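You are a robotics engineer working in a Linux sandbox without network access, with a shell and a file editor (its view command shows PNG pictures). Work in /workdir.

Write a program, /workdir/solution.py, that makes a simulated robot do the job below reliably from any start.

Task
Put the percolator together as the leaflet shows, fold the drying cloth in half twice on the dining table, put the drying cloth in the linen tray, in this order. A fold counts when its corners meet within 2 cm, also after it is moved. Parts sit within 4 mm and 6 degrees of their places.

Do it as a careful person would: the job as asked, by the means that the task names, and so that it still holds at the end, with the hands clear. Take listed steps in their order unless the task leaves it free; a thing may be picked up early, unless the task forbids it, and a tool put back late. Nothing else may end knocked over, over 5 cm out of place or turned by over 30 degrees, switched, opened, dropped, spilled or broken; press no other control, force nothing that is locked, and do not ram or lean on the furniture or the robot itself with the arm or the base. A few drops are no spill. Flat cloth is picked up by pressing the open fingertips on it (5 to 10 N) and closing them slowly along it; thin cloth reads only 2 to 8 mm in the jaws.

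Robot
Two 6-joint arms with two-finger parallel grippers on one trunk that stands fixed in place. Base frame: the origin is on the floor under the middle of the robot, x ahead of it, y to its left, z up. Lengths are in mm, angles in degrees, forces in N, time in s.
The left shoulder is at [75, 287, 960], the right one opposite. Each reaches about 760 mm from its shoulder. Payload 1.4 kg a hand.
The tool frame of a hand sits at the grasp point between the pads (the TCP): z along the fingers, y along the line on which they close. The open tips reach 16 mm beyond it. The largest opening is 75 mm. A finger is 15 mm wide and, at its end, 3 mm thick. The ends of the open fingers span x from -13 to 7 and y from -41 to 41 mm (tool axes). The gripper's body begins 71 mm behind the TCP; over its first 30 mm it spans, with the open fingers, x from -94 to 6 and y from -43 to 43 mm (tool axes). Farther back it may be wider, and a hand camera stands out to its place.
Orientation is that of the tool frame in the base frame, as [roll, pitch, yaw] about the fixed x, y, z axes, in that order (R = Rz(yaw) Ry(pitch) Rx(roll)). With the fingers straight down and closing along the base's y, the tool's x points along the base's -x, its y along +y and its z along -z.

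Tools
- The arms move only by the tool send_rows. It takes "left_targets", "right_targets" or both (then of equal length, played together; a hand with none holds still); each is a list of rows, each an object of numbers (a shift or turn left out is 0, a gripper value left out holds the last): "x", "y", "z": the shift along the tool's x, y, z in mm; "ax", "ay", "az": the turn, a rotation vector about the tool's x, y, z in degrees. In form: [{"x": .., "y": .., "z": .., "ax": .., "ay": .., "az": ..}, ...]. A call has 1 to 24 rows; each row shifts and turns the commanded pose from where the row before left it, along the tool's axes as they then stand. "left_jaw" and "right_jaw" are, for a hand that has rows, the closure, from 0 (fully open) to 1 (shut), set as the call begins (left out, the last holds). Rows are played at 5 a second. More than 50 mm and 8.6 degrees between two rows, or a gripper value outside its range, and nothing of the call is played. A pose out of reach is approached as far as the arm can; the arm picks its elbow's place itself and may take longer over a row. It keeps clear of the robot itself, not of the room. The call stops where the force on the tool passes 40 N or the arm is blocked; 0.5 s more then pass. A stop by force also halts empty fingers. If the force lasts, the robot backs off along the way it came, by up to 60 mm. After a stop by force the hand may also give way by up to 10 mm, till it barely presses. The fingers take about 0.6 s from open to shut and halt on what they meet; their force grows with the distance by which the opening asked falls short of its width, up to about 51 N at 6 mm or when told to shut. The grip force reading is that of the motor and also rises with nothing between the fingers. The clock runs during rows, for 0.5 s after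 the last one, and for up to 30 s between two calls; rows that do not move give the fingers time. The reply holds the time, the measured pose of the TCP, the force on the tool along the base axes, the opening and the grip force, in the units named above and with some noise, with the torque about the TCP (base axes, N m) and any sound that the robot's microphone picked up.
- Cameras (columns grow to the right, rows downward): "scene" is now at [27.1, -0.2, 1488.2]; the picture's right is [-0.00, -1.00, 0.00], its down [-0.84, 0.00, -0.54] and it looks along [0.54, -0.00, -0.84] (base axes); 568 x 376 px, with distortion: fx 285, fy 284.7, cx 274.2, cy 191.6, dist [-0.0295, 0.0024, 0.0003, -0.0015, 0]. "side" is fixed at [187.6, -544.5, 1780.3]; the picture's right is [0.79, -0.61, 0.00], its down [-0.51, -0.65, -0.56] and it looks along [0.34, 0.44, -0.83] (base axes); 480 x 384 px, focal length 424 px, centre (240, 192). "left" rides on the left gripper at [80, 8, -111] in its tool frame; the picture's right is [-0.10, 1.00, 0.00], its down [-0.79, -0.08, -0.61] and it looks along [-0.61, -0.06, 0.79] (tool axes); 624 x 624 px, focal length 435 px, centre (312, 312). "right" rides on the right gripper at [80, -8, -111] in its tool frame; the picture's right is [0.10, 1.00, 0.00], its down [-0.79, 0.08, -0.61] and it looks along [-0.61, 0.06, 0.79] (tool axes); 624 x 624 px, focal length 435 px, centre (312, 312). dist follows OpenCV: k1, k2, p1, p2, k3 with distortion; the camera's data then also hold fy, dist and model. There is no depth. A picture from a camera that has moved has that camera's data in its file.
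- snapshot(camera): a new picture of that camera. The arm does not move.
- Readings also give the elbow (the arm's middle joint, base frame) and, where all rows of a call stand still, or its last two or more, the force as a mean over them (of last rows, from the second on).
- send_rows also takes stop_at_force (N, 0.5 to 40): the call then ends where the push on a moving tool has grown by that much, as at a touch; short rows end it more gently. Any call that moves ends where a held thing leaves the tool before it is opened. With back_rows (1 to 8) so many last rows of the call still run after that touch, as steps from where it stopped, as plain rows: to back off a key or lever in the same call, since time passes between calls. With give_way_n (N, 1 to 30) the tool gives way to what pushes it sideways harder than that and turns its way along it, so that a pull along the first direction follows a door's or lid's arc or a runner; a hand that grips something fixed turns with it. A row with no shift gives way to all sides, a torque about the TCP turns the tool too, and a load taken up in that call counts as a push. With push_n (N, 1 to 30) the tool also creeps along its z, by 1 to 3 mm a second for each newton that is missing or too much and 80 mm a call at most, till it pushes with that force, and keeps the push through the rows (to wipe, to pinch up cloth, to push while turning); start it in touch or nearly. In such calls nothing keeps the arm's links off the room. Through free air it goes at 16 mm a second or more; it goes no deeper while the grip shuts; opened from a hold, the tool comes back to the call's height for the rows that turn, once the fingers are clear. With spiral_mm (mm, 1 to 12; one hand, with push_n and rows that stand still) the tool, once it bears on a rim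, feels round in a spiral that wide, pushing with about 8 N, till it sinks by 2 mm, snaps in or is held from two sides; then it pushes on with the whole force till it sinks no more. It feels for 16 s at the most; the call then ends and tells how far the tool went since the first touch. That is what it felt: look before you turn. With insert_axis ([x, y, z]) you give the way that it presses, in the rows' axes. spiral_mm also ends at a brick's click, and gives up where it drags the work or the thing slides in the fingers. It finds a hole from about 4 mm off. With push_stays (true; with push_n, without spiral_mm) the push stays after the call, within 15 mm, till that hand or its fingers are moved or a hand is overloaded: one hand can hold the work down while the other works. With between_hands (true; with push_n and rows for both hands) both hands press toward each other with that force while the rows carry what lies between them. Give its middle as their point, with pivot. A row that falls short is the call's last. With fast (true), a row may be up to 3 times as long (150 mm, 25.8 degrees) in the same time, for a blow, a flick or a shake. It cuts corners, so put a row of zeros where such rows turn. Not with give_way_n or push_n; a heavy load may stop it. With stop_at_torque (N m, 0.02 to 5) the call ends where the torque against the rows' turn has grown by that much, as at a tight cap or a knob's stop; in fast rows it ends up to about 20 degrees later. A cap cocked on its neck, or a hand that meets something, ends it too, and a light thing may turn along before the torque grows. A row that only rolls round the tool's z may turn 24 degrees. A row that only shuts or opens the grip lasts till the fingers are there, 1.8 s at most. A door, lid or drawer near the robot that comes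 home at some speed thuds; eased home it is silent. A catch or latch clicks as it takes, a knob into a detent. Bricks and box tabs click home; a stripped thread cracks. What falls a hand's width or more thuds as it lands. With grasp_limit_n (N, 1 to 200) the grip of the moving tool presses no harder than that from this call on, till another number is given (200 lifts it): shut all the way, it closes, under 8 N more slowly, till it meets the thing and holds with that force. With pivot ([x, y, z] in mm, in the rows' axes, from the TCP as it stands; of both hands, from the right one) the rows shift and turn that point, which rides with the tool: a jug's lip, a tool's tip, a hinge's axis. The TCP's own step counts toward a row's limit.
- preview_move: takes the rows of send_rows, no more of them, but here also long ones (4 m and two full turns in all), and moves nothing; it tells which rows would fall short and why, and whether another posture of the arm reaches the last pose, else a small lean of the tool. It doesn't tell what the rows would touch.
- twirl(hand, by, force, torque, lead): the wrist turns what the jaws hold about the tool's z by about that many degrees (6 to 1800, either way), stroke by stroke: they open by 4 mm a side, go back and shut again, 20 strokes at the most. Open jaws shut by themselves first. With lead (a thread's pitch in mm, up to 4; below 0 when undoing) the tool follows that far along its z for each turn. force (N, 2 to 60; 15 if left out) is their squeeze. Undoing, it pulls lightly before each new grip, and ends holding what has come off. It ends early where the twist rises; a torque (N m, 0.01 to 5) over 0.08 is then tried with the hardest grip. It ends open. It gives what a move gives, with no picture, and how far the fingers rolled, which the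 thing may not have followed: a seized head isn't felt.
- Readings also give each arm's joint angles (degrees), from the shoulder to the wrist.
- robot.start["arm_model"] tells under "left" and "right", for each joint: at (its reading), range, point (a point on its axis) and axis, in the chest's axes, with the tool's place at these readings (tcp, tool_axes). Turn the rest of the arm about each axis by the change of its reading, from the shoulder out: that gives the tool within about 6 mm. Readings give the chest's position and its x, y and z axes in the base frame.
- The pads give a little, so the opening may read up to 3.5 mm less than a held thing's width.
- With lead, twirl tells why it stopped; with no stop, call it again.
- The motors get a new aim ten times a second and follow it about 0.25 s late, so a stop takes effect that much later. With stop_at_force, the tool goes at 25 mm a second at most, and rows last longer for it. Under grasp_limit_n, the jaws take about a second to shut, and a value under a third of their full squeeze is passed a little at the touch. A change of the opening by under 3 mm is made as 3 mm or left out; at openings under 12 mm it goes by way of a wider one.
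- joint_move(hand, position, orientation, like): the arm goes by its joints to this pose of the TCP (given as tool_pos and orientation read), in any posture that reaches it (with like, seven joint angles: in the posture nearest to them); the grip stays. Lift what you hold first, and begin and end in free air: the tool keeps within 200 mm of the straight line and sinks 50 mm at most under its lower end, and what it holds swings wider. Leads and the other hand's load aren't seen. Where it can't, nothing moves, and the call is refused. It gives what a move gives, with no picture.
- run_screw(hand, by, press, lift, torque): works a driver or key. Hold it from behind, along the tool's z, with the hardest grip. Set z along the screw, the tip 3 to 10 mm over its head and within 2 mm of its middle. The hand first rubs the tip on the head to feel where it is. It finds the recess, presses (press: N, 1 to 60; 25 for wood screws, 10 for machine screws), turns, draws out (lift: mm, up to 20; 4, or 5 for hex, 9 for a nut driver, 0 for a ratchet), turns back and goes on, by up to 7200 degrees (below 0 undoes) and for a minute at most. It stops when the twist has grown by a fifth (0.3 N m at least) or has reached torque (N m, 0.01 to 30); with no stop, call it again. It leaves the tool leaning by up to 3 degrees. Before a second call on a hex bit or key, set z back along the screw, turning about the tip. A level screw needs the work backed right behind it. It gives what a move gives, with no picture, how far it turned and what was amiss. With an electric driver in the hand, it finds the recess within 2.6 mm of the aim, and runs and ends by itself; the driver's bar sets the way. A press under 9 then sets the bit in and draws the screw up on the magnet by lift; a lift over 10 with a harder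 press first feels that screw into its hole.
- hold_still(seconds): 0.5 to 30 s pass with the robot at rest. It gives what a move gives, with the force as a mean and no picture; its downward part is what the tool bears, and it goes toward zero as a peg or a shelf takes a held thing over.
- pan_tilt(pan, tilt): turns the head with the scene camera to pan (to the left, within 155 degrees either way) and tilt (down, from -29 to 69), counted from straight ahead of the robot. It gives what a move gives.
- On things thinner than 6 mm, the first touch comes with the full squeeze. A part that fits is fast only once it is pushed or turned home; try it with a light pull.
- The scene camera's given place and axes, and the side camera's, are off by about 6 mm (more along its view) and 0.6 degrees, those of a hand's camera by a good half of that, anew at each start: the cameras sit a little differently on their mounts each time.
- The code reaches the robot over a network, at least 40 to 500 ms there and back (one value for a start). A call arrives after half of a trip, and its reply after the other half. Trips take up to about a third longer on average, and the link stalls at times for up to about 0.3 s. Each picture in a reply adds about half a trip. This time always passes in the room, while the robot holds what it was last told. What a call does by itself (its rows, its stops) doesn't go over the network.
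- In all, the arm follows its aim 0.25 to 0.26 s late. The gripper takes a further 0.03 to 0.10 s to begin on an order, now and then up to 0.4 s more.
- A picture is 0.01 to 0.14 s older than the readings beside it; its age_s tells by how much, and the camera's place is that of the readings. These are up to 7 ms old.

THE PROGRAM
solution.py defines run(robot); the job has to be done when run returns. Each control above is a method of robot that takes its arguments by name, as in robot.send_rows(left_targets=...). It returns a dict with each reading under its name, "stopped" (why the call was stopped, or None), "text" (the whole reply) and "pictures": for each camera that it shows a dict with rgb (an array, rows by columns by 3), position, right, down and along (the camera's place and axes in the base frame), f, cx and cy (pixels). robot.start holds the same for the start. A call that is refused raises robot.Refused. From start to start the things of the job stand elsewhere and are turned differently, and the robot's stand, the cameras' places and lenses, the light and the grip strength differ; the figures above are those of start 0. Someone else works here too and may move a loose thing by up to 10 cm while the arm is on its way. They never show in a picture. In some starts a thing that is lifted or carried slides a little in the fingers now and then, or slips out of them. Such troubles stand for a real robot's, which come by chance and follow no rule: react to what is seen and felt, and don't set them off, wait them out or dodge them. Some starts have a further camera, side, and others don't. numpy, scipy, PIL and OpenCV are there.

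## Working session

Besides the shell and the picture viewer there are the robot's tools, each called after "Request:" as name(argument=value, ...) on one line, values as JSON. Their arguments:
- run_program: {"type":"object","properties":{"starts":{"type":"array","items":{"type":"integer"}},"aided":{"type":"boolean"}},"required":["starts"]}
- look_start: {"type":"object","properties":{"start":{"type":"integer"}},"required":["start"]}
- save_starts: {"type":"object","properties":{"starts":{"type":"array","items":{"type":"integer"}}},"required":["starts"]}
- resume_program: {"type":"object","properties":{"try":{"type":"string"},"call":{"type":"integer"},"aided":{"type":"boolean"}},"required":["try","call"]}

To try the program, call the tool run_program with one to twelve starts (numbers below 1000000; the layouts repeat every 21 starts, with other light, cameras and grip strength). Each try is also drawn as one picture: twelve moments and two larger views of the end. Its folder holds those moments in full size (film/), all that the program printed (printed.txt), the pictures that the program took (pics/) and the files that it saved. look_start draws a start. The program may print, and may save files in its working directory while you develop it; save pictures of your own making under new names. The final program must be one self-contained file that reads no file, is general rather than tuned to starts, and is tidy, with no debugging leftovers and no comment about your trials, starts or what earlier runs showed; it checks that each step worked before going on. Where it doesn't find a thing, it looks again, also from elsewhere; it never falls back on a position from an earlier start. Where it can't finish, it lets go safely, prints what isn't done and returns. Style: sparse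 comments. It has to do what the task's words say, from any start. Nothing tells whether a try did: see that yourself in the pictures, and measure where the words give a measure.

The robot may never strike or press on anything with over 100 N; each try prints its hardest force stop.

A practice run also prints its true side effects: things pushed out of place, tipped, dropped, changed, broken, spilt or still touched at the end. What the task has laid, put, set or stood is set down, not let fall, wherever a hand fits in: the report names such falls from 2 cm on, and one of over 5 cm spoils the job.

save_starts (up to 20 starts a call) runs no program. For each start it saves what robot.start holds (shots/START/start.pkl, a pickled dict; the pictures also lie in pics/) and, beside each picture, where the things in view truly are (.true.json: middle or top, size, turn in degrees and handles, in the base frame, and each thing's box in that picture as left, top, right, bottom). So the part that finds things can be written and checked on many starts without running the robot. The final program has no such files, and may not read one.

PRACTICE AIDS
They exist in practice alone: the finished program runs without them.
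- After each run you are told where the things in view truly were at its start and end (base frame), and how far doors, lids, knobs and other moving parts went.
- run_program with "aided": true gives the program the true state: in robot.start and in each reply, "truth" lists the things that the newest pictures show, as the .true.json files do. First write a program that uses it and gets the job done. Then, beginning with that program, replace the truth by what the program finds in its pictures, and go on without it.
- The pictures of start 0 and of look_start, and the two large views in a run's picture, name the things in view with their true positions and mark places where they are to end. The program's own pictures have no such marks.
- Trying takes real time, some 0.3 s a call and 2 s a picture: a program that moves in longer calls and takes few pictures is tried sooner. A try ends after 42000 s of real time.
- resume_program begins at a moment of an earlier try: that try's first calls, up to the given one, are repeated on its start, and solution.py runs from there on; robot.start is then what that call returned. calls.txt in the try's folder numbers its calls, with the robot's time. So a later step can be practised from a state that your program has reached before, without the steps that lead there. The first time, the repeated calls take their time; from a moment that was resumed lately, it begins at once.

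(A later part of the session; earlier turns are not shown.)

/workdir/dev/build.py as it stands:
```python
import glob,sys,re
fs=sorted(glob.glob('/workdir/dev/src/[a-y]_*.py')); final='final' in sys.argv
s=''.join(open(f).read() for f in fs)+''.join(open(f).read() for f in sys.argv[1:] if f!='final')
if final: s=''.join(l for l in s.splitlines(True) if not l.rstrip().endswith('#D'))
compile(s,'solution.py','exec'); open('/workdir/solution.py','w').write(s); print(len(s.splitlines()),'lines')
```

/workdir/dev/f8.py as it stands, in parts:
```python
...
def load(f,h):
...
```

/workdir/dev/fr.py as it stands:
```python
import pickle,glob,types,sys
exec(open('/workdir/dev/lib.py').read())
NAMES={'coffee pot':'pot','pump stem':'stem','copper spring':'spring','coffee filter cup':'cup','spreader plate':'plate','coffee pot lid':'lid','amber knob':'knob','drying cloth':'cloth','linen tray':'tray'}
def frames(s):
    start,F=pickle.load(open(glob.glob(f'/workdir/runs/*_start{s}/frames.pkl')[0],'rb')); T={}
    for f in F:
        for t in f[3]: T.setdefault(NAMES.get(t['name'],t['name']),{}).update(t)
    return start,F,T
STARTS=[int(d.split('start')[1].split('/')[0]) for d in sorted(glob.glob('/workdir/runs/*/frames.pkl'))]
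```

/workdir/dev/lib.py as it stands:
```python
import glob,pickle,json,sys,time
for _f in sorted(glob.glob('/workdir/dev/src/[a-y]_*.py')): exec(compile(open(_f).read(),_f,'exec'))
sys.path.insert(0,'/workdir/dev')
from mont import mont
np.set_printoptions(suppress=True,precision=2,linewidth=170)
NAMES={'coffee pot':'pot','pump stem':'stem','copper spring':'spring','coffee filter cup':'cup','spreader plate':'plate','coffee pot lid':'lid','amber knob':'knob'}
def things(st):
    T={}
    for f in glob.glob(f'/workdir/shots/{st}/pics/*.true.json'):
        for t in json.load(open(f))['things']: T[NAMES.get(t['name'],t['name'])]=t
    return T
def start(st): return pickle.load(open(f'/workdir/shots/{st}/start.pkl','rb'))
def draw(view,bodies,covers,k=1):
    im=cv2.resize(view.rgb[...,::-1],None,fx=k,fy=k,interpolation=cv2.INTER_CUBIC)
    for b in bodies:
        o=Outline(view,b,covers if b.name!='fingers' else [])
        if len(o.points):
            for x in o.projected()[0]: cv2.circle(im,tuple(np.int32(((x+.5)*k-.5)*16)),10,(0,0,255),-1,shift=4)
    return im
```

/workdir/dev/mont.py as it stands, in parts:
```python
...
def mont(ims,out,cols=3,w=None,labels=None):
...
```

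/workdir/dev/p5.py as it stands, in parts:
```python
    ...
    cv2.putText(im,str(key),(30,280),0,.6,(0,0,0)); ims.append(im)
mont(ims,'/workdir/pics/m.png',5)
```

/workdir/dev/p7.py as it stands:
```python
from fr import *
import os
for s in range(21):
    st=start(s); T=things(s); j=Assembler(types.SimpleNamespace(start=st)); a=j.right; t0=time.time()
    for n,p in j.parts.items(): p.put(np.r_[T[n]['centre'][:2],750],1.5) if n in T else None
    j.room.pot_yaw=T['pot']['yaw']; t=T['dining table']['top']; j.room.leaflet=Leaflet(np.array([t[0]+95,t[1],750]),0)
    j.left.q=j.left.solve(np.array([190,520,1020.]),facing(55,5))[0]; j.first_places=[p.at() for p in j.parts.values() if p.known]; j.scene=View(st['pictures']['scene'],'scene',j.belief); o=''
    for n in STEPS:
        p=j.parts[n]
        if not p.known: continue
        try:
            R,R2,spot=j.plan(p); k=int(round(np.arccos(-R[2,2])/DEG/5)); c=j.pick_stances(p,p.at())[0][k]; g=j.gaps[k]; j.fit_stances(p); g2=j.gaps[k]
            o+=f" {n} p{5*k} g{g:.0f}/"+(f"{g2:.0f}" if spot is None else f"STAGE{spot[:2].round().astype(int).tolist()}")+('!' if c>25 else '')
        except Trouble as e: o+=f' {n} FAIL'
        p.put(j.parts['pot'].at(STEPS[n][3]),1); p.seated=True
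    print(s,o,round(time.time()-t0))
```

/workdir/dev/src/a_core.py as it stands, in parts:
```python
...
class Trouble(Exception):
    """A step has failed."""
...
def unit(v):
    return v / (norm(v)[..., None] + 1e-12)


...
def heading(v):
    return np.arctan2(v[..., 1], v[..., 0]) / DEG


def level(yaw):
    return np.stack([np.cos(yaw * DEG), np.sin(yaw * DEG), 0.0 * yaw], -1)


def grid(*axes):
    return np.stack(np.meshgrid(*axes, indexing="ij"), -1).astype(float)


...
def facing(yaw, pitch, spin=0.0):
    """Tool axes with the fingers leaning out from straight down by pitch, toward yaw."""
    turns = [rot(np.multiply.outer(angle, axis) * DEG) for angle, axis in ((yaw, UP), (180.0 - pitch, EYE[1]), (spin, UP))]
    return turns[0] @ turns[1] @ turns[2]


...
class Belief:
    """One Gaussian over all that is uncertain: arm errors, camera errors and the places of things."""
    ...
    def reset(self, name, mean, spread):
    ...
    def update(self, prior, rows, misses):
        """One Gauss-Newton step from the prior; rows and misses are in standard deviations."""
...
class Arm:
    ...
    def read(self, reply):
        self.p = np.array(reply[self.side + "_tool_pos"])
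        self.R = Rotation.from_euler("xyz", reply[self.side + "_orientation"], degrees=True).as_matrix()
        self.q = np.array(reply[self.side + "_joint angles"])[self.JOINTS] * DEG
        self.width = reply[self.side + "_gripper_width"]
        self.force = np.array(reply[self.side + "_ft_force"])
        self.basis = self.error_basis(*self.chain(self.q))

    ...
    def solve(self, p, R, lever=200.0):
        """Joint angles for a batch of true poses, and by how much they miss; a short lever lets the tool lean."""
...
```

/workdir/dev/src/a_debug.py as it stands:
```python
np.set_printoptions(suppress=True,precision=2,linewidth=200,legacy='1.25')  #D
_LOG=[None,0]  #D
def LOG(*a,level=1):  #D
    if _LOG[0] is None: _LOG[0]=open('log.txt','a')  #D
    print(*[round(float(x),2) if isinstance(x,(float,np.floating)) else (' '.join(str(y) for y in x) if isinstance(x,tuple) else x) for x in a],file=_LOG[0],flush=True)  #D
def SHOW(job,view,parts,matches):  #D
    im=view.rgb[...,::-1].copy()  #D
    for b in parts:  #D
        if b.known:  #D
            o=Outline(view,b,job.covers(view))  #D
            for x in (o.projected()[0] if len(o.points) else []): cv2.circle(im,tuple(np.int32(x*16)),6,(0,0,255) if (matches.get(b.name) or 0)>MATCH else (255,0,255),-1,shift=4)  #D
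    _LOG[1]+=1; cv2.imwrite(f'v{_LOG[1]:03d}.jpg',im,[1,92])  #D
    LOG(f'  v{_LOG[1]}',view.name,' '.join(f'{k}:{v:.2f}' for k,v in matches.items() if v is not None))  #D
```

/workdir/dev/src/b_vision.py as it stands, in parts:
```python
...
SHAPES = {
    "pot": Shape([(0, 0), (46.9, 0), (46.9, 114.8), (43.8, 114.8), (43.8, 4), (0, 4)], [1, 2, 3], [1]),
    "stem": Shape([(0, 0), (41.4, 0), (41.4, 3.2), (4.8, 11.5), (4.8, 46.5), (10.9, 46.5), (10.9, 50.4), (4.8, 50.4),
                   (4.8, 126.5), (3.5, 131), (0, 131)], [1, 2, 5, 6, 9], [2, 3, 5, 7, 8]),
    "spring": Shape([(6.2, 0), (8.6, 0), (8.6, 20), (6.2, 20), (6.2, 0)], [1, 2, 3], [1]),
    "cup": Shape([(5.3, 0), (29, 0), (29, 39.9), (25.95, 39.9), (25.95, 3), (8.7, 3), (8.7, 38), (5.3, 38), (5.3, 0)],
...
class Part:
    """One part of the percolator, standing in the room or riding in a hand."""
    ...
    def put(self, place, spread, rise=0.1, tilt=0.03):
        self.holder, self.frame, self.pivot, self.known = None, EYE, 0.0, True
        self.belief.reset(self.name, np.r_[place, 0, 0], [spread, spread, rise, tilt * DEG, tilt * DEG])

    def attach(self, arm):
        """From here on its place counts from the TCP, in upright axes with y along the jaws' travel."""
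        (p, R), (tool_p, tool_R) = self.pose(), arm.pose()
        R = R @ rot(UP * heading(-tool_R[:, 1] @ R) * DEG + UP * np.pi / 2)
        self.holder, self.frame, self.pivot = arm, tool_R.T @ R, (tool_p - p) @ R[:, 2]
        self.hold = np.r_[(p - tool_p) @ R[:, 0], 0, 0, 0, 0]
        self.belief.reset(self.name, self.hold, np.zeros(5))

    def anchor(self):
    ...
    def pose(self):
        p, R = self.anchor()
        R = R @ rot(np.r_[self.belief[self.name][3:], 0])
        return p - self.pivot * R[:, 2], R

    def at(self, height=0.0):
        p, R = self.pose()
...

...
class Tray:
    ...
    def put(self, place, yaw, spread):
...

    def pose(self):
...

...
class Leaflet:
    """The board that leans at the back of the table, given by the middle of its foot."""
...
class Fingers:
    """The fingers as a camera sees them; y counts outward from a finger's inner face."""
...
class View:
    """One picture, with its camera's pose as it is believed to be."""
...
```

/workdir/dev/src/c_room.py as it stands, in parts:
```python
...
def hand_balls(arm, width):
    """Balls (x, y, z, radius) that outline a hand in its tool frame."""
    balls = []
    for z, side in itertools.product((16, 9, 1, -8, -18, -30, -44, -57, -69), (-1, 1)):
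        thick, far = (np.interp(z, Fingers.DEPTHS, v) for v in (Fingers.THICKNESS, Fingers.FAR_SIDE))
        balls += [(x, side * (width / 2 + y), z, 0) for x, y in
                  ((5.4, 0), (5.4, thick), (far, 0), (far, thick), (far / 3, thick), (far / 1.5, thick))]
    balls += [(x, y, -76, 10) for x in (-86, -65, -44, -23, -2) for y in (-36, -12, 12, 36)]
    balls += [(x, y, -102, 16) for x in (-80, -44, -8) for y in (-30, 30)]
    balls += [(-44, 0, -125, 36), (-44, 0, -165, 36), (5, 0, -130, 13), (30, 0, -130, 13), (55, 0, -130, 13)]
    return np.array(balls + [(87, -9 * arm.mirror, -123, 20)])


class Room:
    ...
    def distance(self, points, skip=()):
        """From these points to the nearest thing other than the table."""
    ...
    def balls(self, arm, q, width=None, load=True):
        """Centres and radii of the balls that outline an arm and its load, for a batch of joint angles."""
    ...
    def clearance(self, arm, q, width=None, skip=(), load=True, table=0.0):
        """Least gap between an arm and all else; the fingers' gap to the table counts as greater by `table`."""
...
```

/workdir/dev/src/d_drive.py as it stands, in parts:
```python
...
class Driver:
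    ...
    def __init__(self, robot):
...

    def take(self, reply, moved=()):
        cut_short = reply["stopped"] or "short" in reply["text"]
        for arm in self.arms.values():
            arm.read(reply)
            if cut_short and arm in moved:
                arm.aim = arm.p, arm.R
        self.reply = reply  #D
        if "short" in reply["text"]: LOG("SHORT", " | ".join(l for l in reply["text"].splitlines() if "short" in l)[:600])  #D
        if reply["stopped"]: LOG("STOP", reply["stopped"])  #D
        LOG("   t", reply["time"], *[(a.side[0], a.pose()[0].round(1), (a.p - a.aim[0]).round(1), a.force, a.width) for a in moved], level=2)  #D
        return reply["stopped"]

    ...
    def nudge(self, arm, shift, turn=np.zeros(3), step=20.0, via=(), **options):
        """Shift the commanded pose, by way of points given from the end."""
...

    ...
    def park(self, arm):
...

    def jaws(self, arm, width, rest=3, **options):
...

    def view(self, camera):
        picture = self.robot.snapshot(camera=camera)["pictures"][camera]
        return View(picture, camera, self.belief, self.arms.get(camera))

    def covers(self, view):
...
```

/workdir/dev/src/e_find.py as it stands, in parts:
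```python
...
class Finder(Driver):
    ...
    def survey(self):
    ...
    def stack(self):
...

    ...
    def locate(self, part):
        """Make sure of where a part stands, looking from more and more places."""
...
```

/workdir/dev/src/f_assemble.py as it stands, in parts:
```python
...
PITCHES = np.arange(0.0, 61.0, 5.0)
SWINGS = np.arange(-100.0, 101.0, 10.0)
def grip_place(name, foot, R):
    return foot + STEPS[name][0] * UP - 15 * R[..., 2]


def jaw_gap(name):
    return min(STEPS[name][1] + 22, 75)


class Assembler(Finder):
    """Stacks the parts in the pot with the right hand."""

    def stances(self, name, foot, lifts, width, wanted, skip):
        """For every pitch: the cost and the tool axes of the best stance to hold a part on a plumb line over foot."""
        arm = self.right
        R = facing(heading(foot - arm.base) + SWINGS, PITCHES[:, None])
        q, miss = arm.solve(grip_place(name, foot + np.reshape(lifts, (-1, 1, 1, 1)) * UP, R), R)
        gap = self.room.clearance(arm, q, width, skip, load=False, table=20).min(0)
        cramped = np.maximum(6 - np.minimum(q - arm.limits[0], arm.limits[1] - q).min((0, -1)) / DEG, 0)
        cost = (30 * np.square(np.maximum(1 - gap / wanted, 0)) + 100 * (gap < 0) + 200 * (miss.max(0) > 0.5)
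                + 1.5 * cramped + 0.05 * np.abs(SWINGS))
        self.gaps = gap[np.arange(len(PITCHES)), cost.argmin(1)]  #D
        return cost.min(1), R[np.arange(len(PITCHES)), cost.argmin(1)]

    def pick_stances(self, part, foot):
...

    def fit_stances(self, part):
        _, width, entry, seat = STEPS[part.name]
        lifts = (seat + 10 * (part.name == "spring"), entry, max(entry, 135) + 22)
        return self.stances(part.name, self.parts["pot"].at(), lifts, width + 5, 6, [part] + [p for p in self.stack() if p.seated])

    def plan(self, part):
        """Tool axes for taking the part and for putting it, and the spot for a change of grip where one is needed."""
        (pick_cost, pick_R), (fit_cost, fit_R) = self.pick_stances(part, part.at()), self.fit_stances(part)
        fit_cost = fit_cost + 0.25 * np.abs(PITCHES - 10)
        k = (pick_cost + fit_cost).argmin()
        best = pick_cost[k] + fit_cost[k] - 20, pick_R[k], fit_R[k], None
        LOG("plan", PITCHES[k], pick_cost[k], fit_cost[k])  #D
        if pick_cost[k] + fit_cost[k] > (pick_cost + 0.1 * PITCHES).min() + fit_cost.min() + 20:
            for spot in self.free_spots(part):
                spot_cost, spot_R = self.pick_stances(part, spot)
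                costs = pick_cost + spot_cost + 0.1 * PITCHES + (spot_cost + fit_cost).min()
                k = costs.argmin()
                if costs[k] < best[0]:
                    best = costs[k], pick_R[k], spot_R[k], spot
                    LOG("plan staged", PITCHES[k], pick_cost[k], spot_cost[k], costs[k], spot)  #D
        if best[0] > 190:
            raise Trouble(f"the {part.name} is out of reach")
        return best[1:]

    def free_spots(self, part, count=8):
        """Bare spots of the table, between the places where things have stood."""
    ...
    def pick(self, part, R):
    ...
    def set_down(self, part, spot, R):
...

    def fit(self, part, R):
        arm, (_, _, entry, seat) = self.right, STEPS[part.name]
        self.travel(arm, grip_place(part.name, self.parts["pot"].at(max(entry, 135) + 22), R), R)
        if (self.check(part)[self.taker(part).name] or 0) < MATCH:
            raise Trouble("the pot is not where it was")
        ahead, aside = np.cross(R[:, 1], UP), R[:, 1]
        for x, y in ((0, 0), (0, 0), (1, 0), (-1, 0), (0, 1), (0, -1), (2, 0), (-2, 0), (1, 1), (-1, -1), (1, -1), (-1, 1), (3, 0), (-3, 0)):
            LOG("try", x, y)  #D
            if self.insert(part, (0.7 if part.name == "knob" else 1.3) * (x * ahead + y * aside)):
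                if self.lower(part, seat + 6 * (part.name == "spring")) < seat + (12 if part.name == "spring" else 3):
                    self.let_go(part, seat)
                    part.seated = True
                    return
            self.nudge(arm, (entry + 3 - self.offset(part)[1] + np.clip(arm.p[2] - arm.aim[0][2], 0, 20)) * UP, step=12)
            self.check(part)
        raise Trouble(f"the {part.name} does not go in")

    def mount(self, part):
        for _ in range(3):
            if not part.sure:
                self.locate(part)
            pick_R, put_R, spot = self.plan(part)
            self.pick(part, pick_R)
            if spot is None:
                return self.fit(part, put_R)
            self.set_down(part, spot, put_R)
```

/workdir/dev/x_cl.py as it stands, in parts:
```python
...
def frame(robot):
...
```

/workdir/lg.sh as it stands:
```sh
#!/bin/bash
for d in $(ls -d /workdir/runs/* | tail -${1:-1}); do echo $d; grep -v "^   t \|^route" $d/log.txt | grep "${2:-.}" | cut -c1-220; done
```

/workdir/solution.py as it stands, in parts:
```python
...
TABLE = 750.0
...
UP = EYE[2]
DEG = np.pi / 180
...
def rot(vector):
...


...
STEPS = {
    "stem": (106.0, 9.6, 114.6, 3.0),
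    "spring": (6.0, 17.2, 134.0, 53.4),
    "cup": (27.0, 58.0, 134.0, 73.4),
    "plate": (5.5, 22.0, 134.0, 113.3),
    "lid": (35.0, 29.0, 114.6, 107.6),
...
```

```bash
cd /workdir/dev && python3 - <<'E'
p='src/c_room.py'; s=open(p).read()
a=s.index('    for z, side in itertools'); b=s.index('    balls += [(x, y, -76')
s=s[:a]+'''    for z, side in itertools.product(np.r_[16:-50:-4, -57, -63, -69], (-1, 1)):
        thick, far = (np.interp(z, Fingers.DEPTHS, v) for v in (Fingers.THICKNESS, Fingers.FAR_SIDE))
        corners = [(5.4, thick), (far, 0), (far, thick)] + [(5.4, 0), (far / 3, thick), (far / 1.5, thick)] * (z % 12 == 4 or z < -50)
        balls += [(x, side * (width / 2 + y), z, 0) for x, y in corners]
'''.replace("* (z % 12 == 4 or z < -50)","* int(z % 12 == 4 or z < -50)")+s[b:]
open(p,'w').write(s)
E
cat > p8.py <<'E'
from fr import *
ims=[]
for s,name in ((0,'spring'),(7,'spring'),(8,'spring'),(12,'spring'),(17,'spring'),(5,'knob')):
    st=start(s); T=things(s); j=Assembler(types.SimpleNamespace(start=st)); a=j.right
    for n,p in j.parts.items(): p.put(np.r_[T[n]['centre'][:2],750],1.5) if n in T else None
    j.room.pot_yaw=T['pot']['yaw']; t=T['dining table']['top']; j.room.leaflet=Leaflet(np.array([t[0]+95,t[1],750]),0)
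    j.left.q=j.left.solve(np.array([190,520,1020.]),facing(55,5))[0]
    for n in STEPS:
        if n==name: break
        j.parts[n].put(j.parts['pot'].at(STEPS[n][3]),1); j.parts[n].seated=True
    p=j.parts[name]; c,R=j.pick_stances(p,p.at()); print(s,c.round(),j.gaps.round(),heading(R[:,:,1]).round()-90); k=c.argmin()
    if s==0: j.fit_stances(p); print(j.gaps)
    g=grid(np.arange(820,220,-1.2),np.arange(0,-600,-1.2),[770.]).reshape(500,500,3); im=np.full((500,500,3),255,np.uint8)
    for z,col in((850,200),(790,140),(765,60)): g[...,2]=z; im[j.room.distance(g)<1]=col
    q=a.solve(grip_place(name,p.at(),R[k]),R[k])[0]; C,r=j.room.balls(a,q,jaw_gap(name)); d=j.room.distance(C,[p])-r
    for x,rr,dd in zip(C,r,d): cv2.circle(im,(int(-x[1]/1.2),int((820-x[0])/1.2)),int(rr/1.2),(0,0,255) if dd<12 else (0,170,0),1)
    ims.append(im)
mont(ims,'/workdir/pics/m.png',3)
E
python3 p8.py
```

```text
0 [383. 422. 443. 430. 416. 453. 435. 395. 237. 213.   5. 169. 318.] [ -6. -11. -13. -12. -10. -14. -13.  -8.   1.  10.   8.  -6. -20.] [ -63.  -63.   77. -263. -263. -263.   17.   17.   67.   57.   37.   27.   17.]
[-1.    0.25  3.69  7.77  8.07  4.65  1.25 -0.5  -0.75 -1.75 -0.75 -1.5  -1.25]
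7 [  2.   9.  32. 145. 146.  33.  20.   7.   4.   3.   5. 168. 318.] [ 15.   7.   1.  -3.  -2.   0.   3.   9.  11.  14.   8.  -6. -20.] [ -44.  -74. -104.   -4.   76. -264.   66.   86.   66.   56.   26.   -4.   -4.]
8 [219. 237. 239. 239. 147. 156. 142.  33. 133.  22.  17. 170. 319.] [  7.   1.   1.   1.  -3.  -4.  -2.   0.  -0.   2.   4.  -6. -20.] [-81. -71. -61. -51.  -1.  49.  59.  59.  59.  69.  69.  39.  19.]
12 [240. 364. 373. 367. 167. 180. 201. 160. 170. 168. 171. 172. 319.] [  1.  -4.  -5.  -5.  -6.  -7. -10.  -4.  -6.  -6.  -6.  -6. -20.] [-63. -53. -43.  37.  17.  -3.   7.  87.  77.  87.  77.  87.  47.]
17 [344. 380. 382. 356. 229. 228.  24.   4.   3.   3.   6. 170. 319.] [ -0.  -6.  -6.  -3.   3.   3.   3.  10.  10.  12.   8.  -6. -20.] [ 88.  88.  58.  38.  38.  38. -32. -42. -42. -52. -42. -22. -12.]
5 [228. 231. 345. 347. 235. 149. 147.  21.   4.   3.   3. 141. 262.] [  4.   2.  -1.  -1.   2.  -3.  -3.   3.   9.  10.  10.  -2. -16.] [ -63.   77.  -33.    7. -243.    7.    7.   57.   57.   57.   57.   57.    7.]
```

View /workdir/pics/m.png

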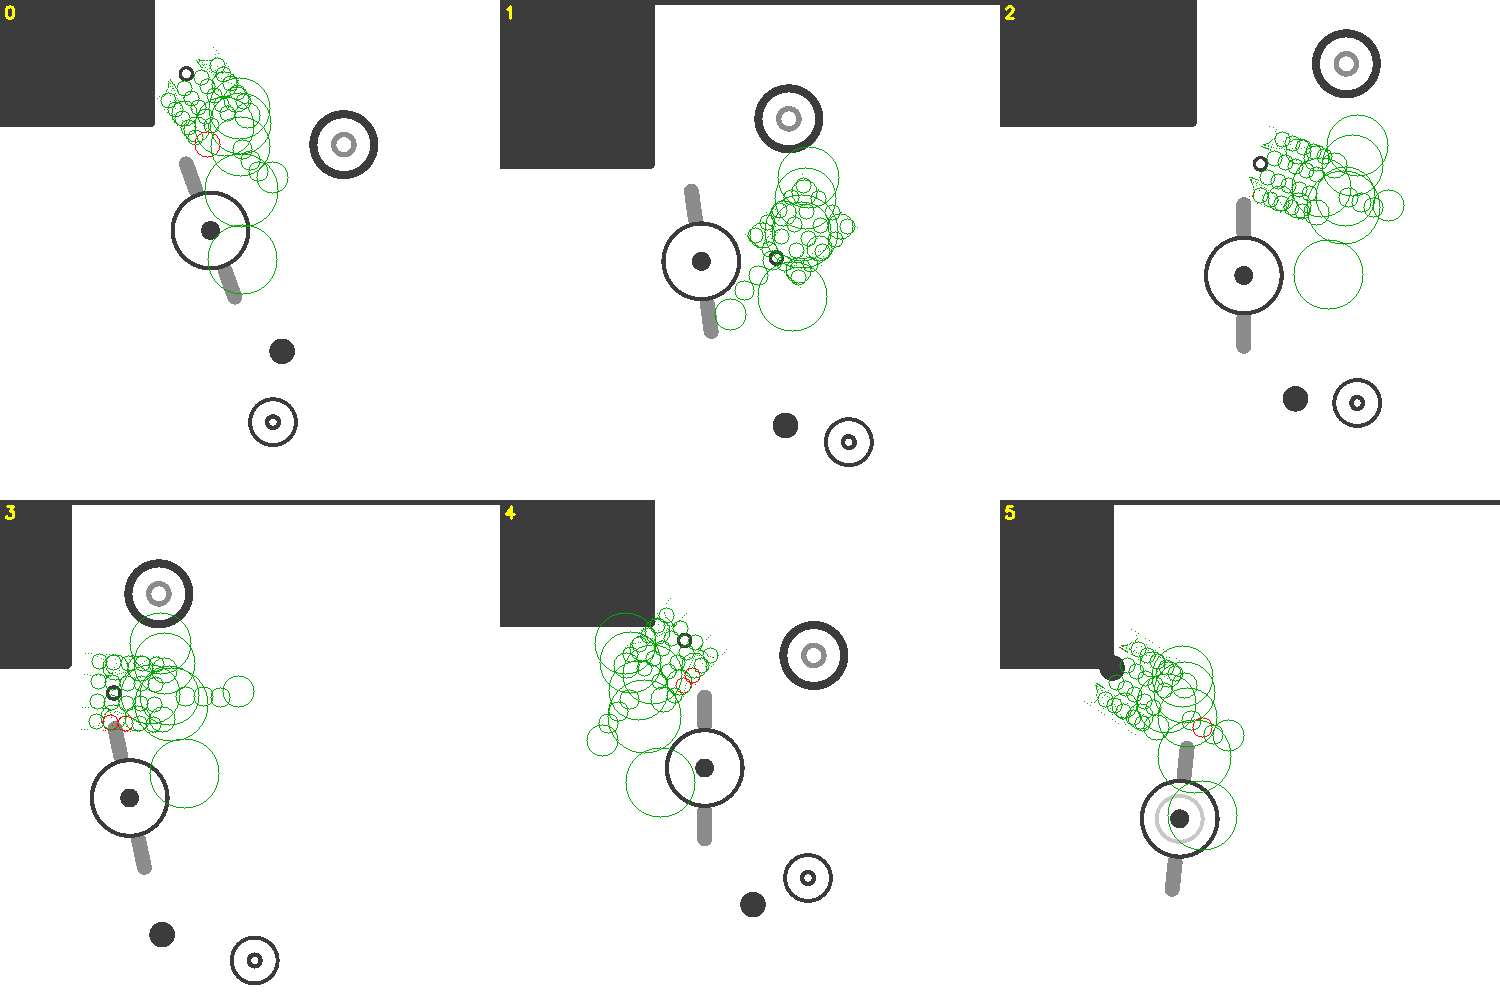

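```bash
cd /workdir/dev && python3 - <<'E'
p='src/f_assemble.py'; s=open(p).read()
s=s.replace('''    return foot + STEPS[name][0] * UP - 15 * R[..., 2]
''','''    return foot + (STEPS[name][0] + 0.35 * jaw_gap(name) * np.abs(R[..., 2:, 1])) * UP - 15 * R[..., 2]
''')
a=s.index('    def stances('); b=s.index('    def fit_stances(')
s=s[:a]+'''    def stances(self, name, foot, lifts, width, wanted, skip, lean=0.0):
        """For every pitch: the cost and the tool axes of the best stance to hold a part on a plumb line over foot."""
        arm, yaws = self.right, heading(foot - self.right.base) + SWINGS
        R = rot(level(yaws) * lean * DEG) @ facing(yaws, PITCHES[:, None])
        q, miss = arm.solve(grip_place(name, foot + np.reshape(lifts, (-1, 1, 1, 1)) * UP, R), R)
        gap = self.room.clearance(arm, q, width, skip, load=False, table=20).min(0)
        cramped = np.maximum(6 - np.minimum(q - arm.limits[0], arm.limits[1] - q).min((0, -1)) / DEG, 0)
        cost = (40 * np.square(np.maximum(1 - gap / wanted, 0)) + 100 * (gap < 2) + 200 * (miss.max(0) > 0.5)
                + 1.5 * cramped + 0.05 * np.abs(SWINGS) + 0.4 * abs(lean))
        self.gaps = gap[np.arange(len(PITCHES)), cost.argmin(1)]  #D
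        return cost.min(1), R[np.arange(len(PITCHES)), cost.argmin(1)]

    def pick_stances(self, part, foot, leans=(0,)):
        skip = self.stack() + [part] if foot[2] > TABLE + 20 else [part]
        costs, axes = (np.array(column) for column in zip(*(
            self.stances(part.name, foot, (0, 15, 40), jaw_gap(part.name), 14, skip, lean) for lean in leans)))
        return costs.min(0), axes[costs.argmin(0), np.arange(len(PITCHES))]

'''+s[b:]
s=s.replace('''        (pick_cost, pick_R), (fit_cost, fit_R) = self.pick_stances(part, part.at()), self.fit_stances(part)
''','''        pick_cost, pick_R = self.pick_stances(part, part.at(), (0, -12, 12, -24, 24) if part.name == "spring" else (0,))
        fit_cost, fit_R = self.fit_stances(part)
''').replace('lifts = (seat + 10 * (part.name == "spring")','lifts = (seat + 12 * (part.name == "spring")').replace('seat + 6 * (part.name == "spring")) < seat + (12 if','seat + 13 * (part.name == "spring")) < seat + (18 if')
s=s.replace("min(STEPS[name][1] + 22, 75)","min(STEPS[name][1] + 20, 75)")
open(p,'w').write(s)
p='src/b_vision.py'; s=open(p).read()
a=s.index('        (p, R), (tool_p, tool_R) = self.pose(), arm.pose()'); b=s.index('        self.belief.reset(self.name, self.hold')
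s=s[:a]+'''        (p, R), (tool_p, tool_R) = self.pose(), arm.pose()
        ahead = unit(np.cross(tool_R[:, 1], R[:, 2]))
        axis = R[:, 2] if self.name == "knob" else np.cross(ahead, tool_R[:, 1])
        self.holder, self.frame = arm, tool_R.T @ np.c_[ahead, np.cross(axis, ahead), axis]
        self.pivot, self.hold = (tool_p - p) @ axis, np.r_[(p - tool_p) @ ahead, 0, 0, 0, 0]
'''+s[b:]
open(p,'w').write(s)
s=open('p7.py').read()
s=s.replace("k=int(round(np.arccos(-R[2,2])/DEG/5)); c=j.pick_stances(p,p.at())[0][k]; g=j.gaps[k];","ln=np.arcsin(R[2,1])/DEG; k=int(round(np.arccos(min(1,-R[2,2]/np.cos(ln*DEG)))/DEG/5)); c=j.pick_stances(p,p.at(),(ln,))[0][k]; g=j.gaps[k];").replace('p{5*k} g','p{5*k}{f"L{ln:.0f}" if abs(ln)>1 else ""} g'.replace('"',"'")).replace("for s in range(21)","for s in (0,1,5,7,8,9,11,12,13,14,16,17,19)")
open('p7.py','w').write(s)
E
python3 p7.py; rm -f log.txt
```

```text
0  stem p25 g88/28 spring p50 g8/STAGE[560, -406] cup p15 g18/6 plate p15 g16/27 lid p30 g51/41 knob p15 g15/55 7
1  stem p20 g92/29 spring p25 g15/5 cup p10 g16/5 plate p10 g18/27 lid p40 g13/40 knob p10 g29/55 6
5  stem p15 g90/29 spring p10 g24/5 cup p10 g18/5 plate p10 g17/27 lid p45 g24/40 knob p45 g9/53 6
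7  stem p20 g90/29 spring p10L12 g14/5 cup p10 g20/5 plate p10 g18/27 lid p35 g38/41 knob p10 g21/55 6
8  stem p20 g62/29 spring p10L12 g9/5 cup p10 g23/5 plate p30 g15/26 lid p50 g37/40 knob p10 g14/55 6
9  stem p15 g84/29 spring p25L-24 g20/5 cup p30 g12/4 plate p10 g12/27 lid p10 g53/42 knob p10 g29/55 6
11  stem p15 g49/29 spring p10L24 g8/5 cup p10 g16/5 plate p10 g15/27 lid p15 g30/42 knob p10 g21/55 7
12  stem p20 g79/29 spring p0L12 g9/STAGE[478, -303] cup p10 g13/5 plate p10 g24/27 lid p40 g49/40 knob p10 g13/55 9
13  stem p15 g62/29 spring p15 g16/9 cup p10 g34/5 plate p35 g13/26 lid p40 g31/40 knob p10 g26/55 6
14  stem p15 g78/29 spring p10L12 g5/5 cup p10 g19/5 plate p10 g14/27 lid p35 g51/41 knob p10 g12/55 7
16  stem p20 g81/29 spring p10L24 g11/5 cup p10 g45/5 plate p10 g15/27 lid p55 g23/40 knob p10 g19/55 6
17  stem p20 g77/29 spring p20L-12 g9/9 cup p10 g31/5 plate p30 g14/26 lid p25 g52/41 knob p10 g15/55 6
19  stem p25 g88/28 spring p25 g21/5 cup p15 g45/6 plate p10 g23/27 lid p30 g51/41 knob p15 g28/55 7
```

```bash
cd /workdir/dev && python3 - <<'E'
p='src/f_assemble.py'; s=open(p).read()
a=s.index('    def mount(self')
s=s[:a]+'''    def mount(self, part):
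        """Take a part to its seat, or to a spot where it can be taken better."""
        for thing in (self.parts["pot"], part):
            if not thing.sure:
                self.locate(thing)
        pick_R, put_R, spot = self.plan(part)
        self.pick(part, pick_R)
        if spot is None:
            self.fit(part, put_R)
        else:
            self.set_down(part, spot, put_R)

    def recover(self, part):
        """After a mishap: rise clear, and end with an empty hand."""
        arm = self.right
        if arm.load and arm.width < STEPS[part.name][1] - 6:
            arm.load, part.sure = None, False
            part.put(part.at() * [1, 1, 0] + TABLE * UP, 20)
        elif not arm.load:
            self.jaws(arm, max(arm.width, jaw_gap(part.name)))
        self.nudge(arm, np.clip(TABLE + 180 - arm.pose()[0][2], 10, 110) * UP, step=15)
        if arm.load:
            self.locate(self.parts["pot"])
            k = np.abs(PITCHES - np.arccos(-part.frame[2, 2]) / DEG).argmin()
            choices = [(cost[k], R[k], spot) for spot in self.free_spots(part, 4) for cost, R in [self.pick_stances(part, spot)]]
            if choices:
                _, R, spot = min(choices, key=lambda choice: choice[0])
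                self.set_down(part, spot, R)

    def assemble(self):
        for part in (self.parts[name] for name in STEPS):
            for _ in range(7):
                if not part.seated:
                    KEEP(self, part.name)  #D
                    try:
                        self.mount(part)
                    except Trouble as trouble:
                        LOG("TROUBLE", trouble)  #D
                        self.recover(part)
            if not part.seated:
                raise Trouble(f"the {part.name} is not in its place")
            LOG("SEATED", part.name, part.at() - self.parts["pot"].at(), TRUE(part.name, "pot"))  #D
'''
open(p,'w').write(s)
p='src/d_drive.py'; s=open(p).read()
s=s.replace('''        picture = self.robot.snapshot(camera=camera)["pictures"][camera]
        return View(picture, camera, self.belief, self.arms.get(camera))
''','''        reply = self.robot.snapshot(camera=camera)
        NOTE(reply)  #D
        return View(reply["pictures"][camera], camera, self.belief, self.arms.get(camera))
''').replace("        self.reply = reply  #D\n","        self.reply = reply; _LOG[2] += 1  #D\n")
open(p,'w').write(s)
p='src/a_debug.py'; s=open(p).read()
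s=s.replace("_LOG=[None,0]","_LOG=[None,0,0]")
s+='''_T={}  #D
_NAMES={'coffee pot':'pot','pump stem':'stem','copper spring':'spring','coffee filter cup':'cup','spreader plate':'plate','coffee pot lid':'lid','amber knob':'knob','drying cloth':'cloth','linen tray':'tray'}  #D
def NOTE(reply):  #D
    _LOG[2]+=1  #D
    for t in reply.get('truth') or []: _T.setdefault(_NAMES.get(t['name'],t['name']),{}).update(t)  #D
def TRUE(name,ref=None):  #D
    if name not in _T or ref and ref not in _T: return ''  #D
    t=_T[name]; return str((np.r_[t['centre'][:2],t['foot_top_z'][0]-750]-(np.r_[_T[ref]['centre'][:2],0] if ref else 0)).tolist())+' tilt '+str(t.get('tilt'))  #D
def _classes():  #D
    import sys,types  #D
    m=sys.modules['sol']=types.ModuleType('sol')  #D
    for k,v in list(globals().items()):  #D
        if isinstance(v,type) and v.__module__ in(Belief.__module__,'sol',Part.__module__,Trouble.__module__) and v.__module__!='builtins' or isinstance(v,type) and k in('Belief','Arm','Shape','Part','Tray','Leaflet','Fingers','View','Room','Job','Assembler','Folder'): setattr(m,k,v)  #D
    for k,v in vars(m).items():  #D
        if isinstance(v,type): v.__module__='sol'  #D
def KEEP(job,name):  #D
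    import pickle; _classes(); d={k:v for k,v in vars(job).items() if k not in('robot','reply')}  #D
    if d.get('scene'): d['scene'].maps={}  #D
    pickle.dump((d,_LOG[1:]),open(f'k{_LOG[2]}_{name}.pkl','wb')); LOG('KEEP',name,'call',_LOG[2])  #D
def AGAIN(cls,robot,path):  #D
    import pickle; _classes(); j=cls.__new__(cls); d,_LOG[1:]=pickle.load(open(path,'rb')); vars(j).update(d); j.robot=robot  #D
    for n,p in j.parts.items(): p.shape=SHAPES[n]  #D
    for f in j.fingers.values(): f.__init__(f.arm)  #D
    return j  #D
'''
open(p,'w').write(s)
E
cat > x32.py <<'E'


def run(robot):
    j=Assembler(robot)
    try:
        j.survey()
        for n,p in j.parts.items(): LOG('SURVEY',n,p.at()[:2],TRUE(n))
        LOG('SURVEY',j.room.pot_yaw,_T.get('pot',{}).get('yaw'))
        j.assemble(); j.park(j.right); KEEP(j,'assembled'); j.view('scene')
    except Trouble as e: print('GAVE UP',e); LOG('GAVE UP',e)
E
cd .. && python3 dev/build.py dev/x32.py
```

```text
1386 lines
```

Request:
run_program(starts=[3], aided=true)

```text
start 3: the program ran to its end; ended at 307 s after 217 calls; force stops 0; side effects: none; picture: runs/089_start3/film.png
truly, at the start (base frame, mm): coffee pot middle [438.0, -211.0, 807.0], turned -1.0 degrees; pump stem middle [419.0, -343.0, 815.0], turned 17.0 degrees; copper spring middle [367.0, -132.0, 760.0], turned 58.0 degrees; coffee filter cup middle [307.0, -347.0, 770.0], turned -134.0 degrees; spreader plate middle [263.0, -163.0, 757.0], turned 56.0 degrees; coffee pot lid middle [620.0, -271.0, 773.0], turned -24.0 degrees; amber knob middle [297.0, -271.0, 765.0], turned -108.0 degrees; drying cloth middle [425.0, 91.0, 751.0], its own corners [[276.0, -114.0, 751.0], [558.0, -116.0, 751.0], [567.0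, 287.0, 751.0], [285.0, 289.0, 751.0]], 100% lying open; dining table top [521.0, 80.0, 750.0], turned -90.0 degrees; linen tray top [541.0, 474.0, 757.0], turned -89.0 degrees
truly, at the end (base frame, mm): coffee pot middle [438.0, -211.0, 807.0], turned -1.0 degrees; pump stem middle [441.0, -211.0, 819.0], turned 39.0 degrees; copper spring middle [407.0, -208.0, 769.0], turned 110.0 degrees; coffee filter cup middle [441.0, -212.0, 825.0], turned -110.0 degrees; spreader plate middle [441.0, -211.0, 852.0], turned 14.0 degrees; coffee pot lid middle [439.0, -211.0, 881.0], turned -13.0 degrees; amber knob middle [439.0, -211.0, 910.0], turned -62.0 degrees; drying cloth middle [425.0, 91.0, 751.0], its own corners [[276.0, -114.0, 751.0], [558.0, -116.0, 751.0], [567.0, 287.0, 751.0], [285.0, 289.0, 751.0]], 100% lying open; dining table top [521.0, 80.0, 750.0], turned -90.0 degrees; linen tray top [541.0, 474.0, 757.0], turned -89.0 degrees; linen tray middle [541.0, 474.0, 765.0], turned -89.0 degrees
```

```bash
cd /workdir; ./lg.sh 1 "SHORT\|STOP\|SURVEY\|TROUBLE\|SEATED\|KEEP\|RESYNC\|DOUBT\|SLID\|found\|GAVE\|try\|leaflet\|tray"
```

```text
/workdir/runs/089_start3
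leaflet [609.  30. 750.] 4 0.85
tray [523. 469. 750.] 0 0.64
found pot scene [ 448.33 -215.46  750.  ]
found lid scene [ 618.5 -271.9  750. ]
found cup scene [ 308.54 -354.44  750.  ]
found plate scene [ 263.11 -165.19  750.  ]
found stem scene [ 421.25 -347.11  750.  ]
found knob scene [ 296.85 -274.59  750.  ]
found spring scene [ 366.47 -132.68  750.  ]
found lid right [ 608.44 -288.01  749.99]
DOUBT spring 0.26
found plate right [ 264.91 -168.14  750.  ]
found spring right [ 366.09 -135.61  749.97]
leaflet [639.  33. 750.] 4 0.81
tray [541. 481. 750.] 0 0.59
SURVEY pot [ 439.49 -214.89] [438.0, -211.0, 0.0] tilt 0
SURVEY stem [ 418.67 -347.22] [419.0, -343.0, 0.0] tilt 0
SURVEY spring [ 366.07 -135.01] [367.0, -132.0, 0.0] tilt 0
SURVEY cup [ 306.7  -350.91] [307.0, -347.0, 0.0] tilt 0
SURVEY plate [ 261.49 -164.85] [263.0, -163.0, 0.0] tilt 0
SURVEY lid [ 623.33 -275.58] [620.0, -271.0, 0.0] tilt 0
SURVEY knob [ 296.7 -274.9] [297.0, -271.0, 0.0] tilt 0
SURVEY 5.0 -1.0
KEEP stem call 19
try 0 0
SEATED stem [ 0.5  -0.21  4.09] [2.0, 0.0, 4.0] tilt 0
KEEP spring call 54
DOUBT spring 0.5
TROUBLE the spring is not where it was
KEEP spring call 63
SLID [4.38 0.   0.   0.   0.  ] [10.87  0.58 -5.62 -0.01 -0.08]
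try 0 0
STOP stopped in row 3 (right hand): the force on the tool changed by as much as was asked; the commanded pose now lies on the row's line, as far along as the tool got
STOP stopped in row 3 (right hand): the force on the tool changed by as much as was asked; the commanded pose now lies on the row's line, as far along as the tool got
SLID [10.87  0.58 -5.62 -0.01 -0.08] [1.63 0.16 2.07 0.03 0.03]
SEATED spring [-12.36  -3.61  55.03] [-9.0, -4.0, 65.0] tilt 1
KEEP cup call 100
try 0 0
SEATED cup [ 2.56 -0.72 75.14] [3.0, -1.0, 73.0] tilt 1
KEEP plate call 135
try 0 0
SEATED plate [  2.2    0.05 115.21] [3.0, 0.0, 112.0] tilt 0
KEEP lid call 163
try 0 0
SEATED lid [  0.35  -0.36 108.19] [1.0, 0.0, 108.0] tilt 0
KEEP knob call 189
try 0 0
SEATED knob [ -0.6   -0.69 145.6 ] [1.0, 0.0, 145.0] tilt 0
KEEP assembled call 216
```

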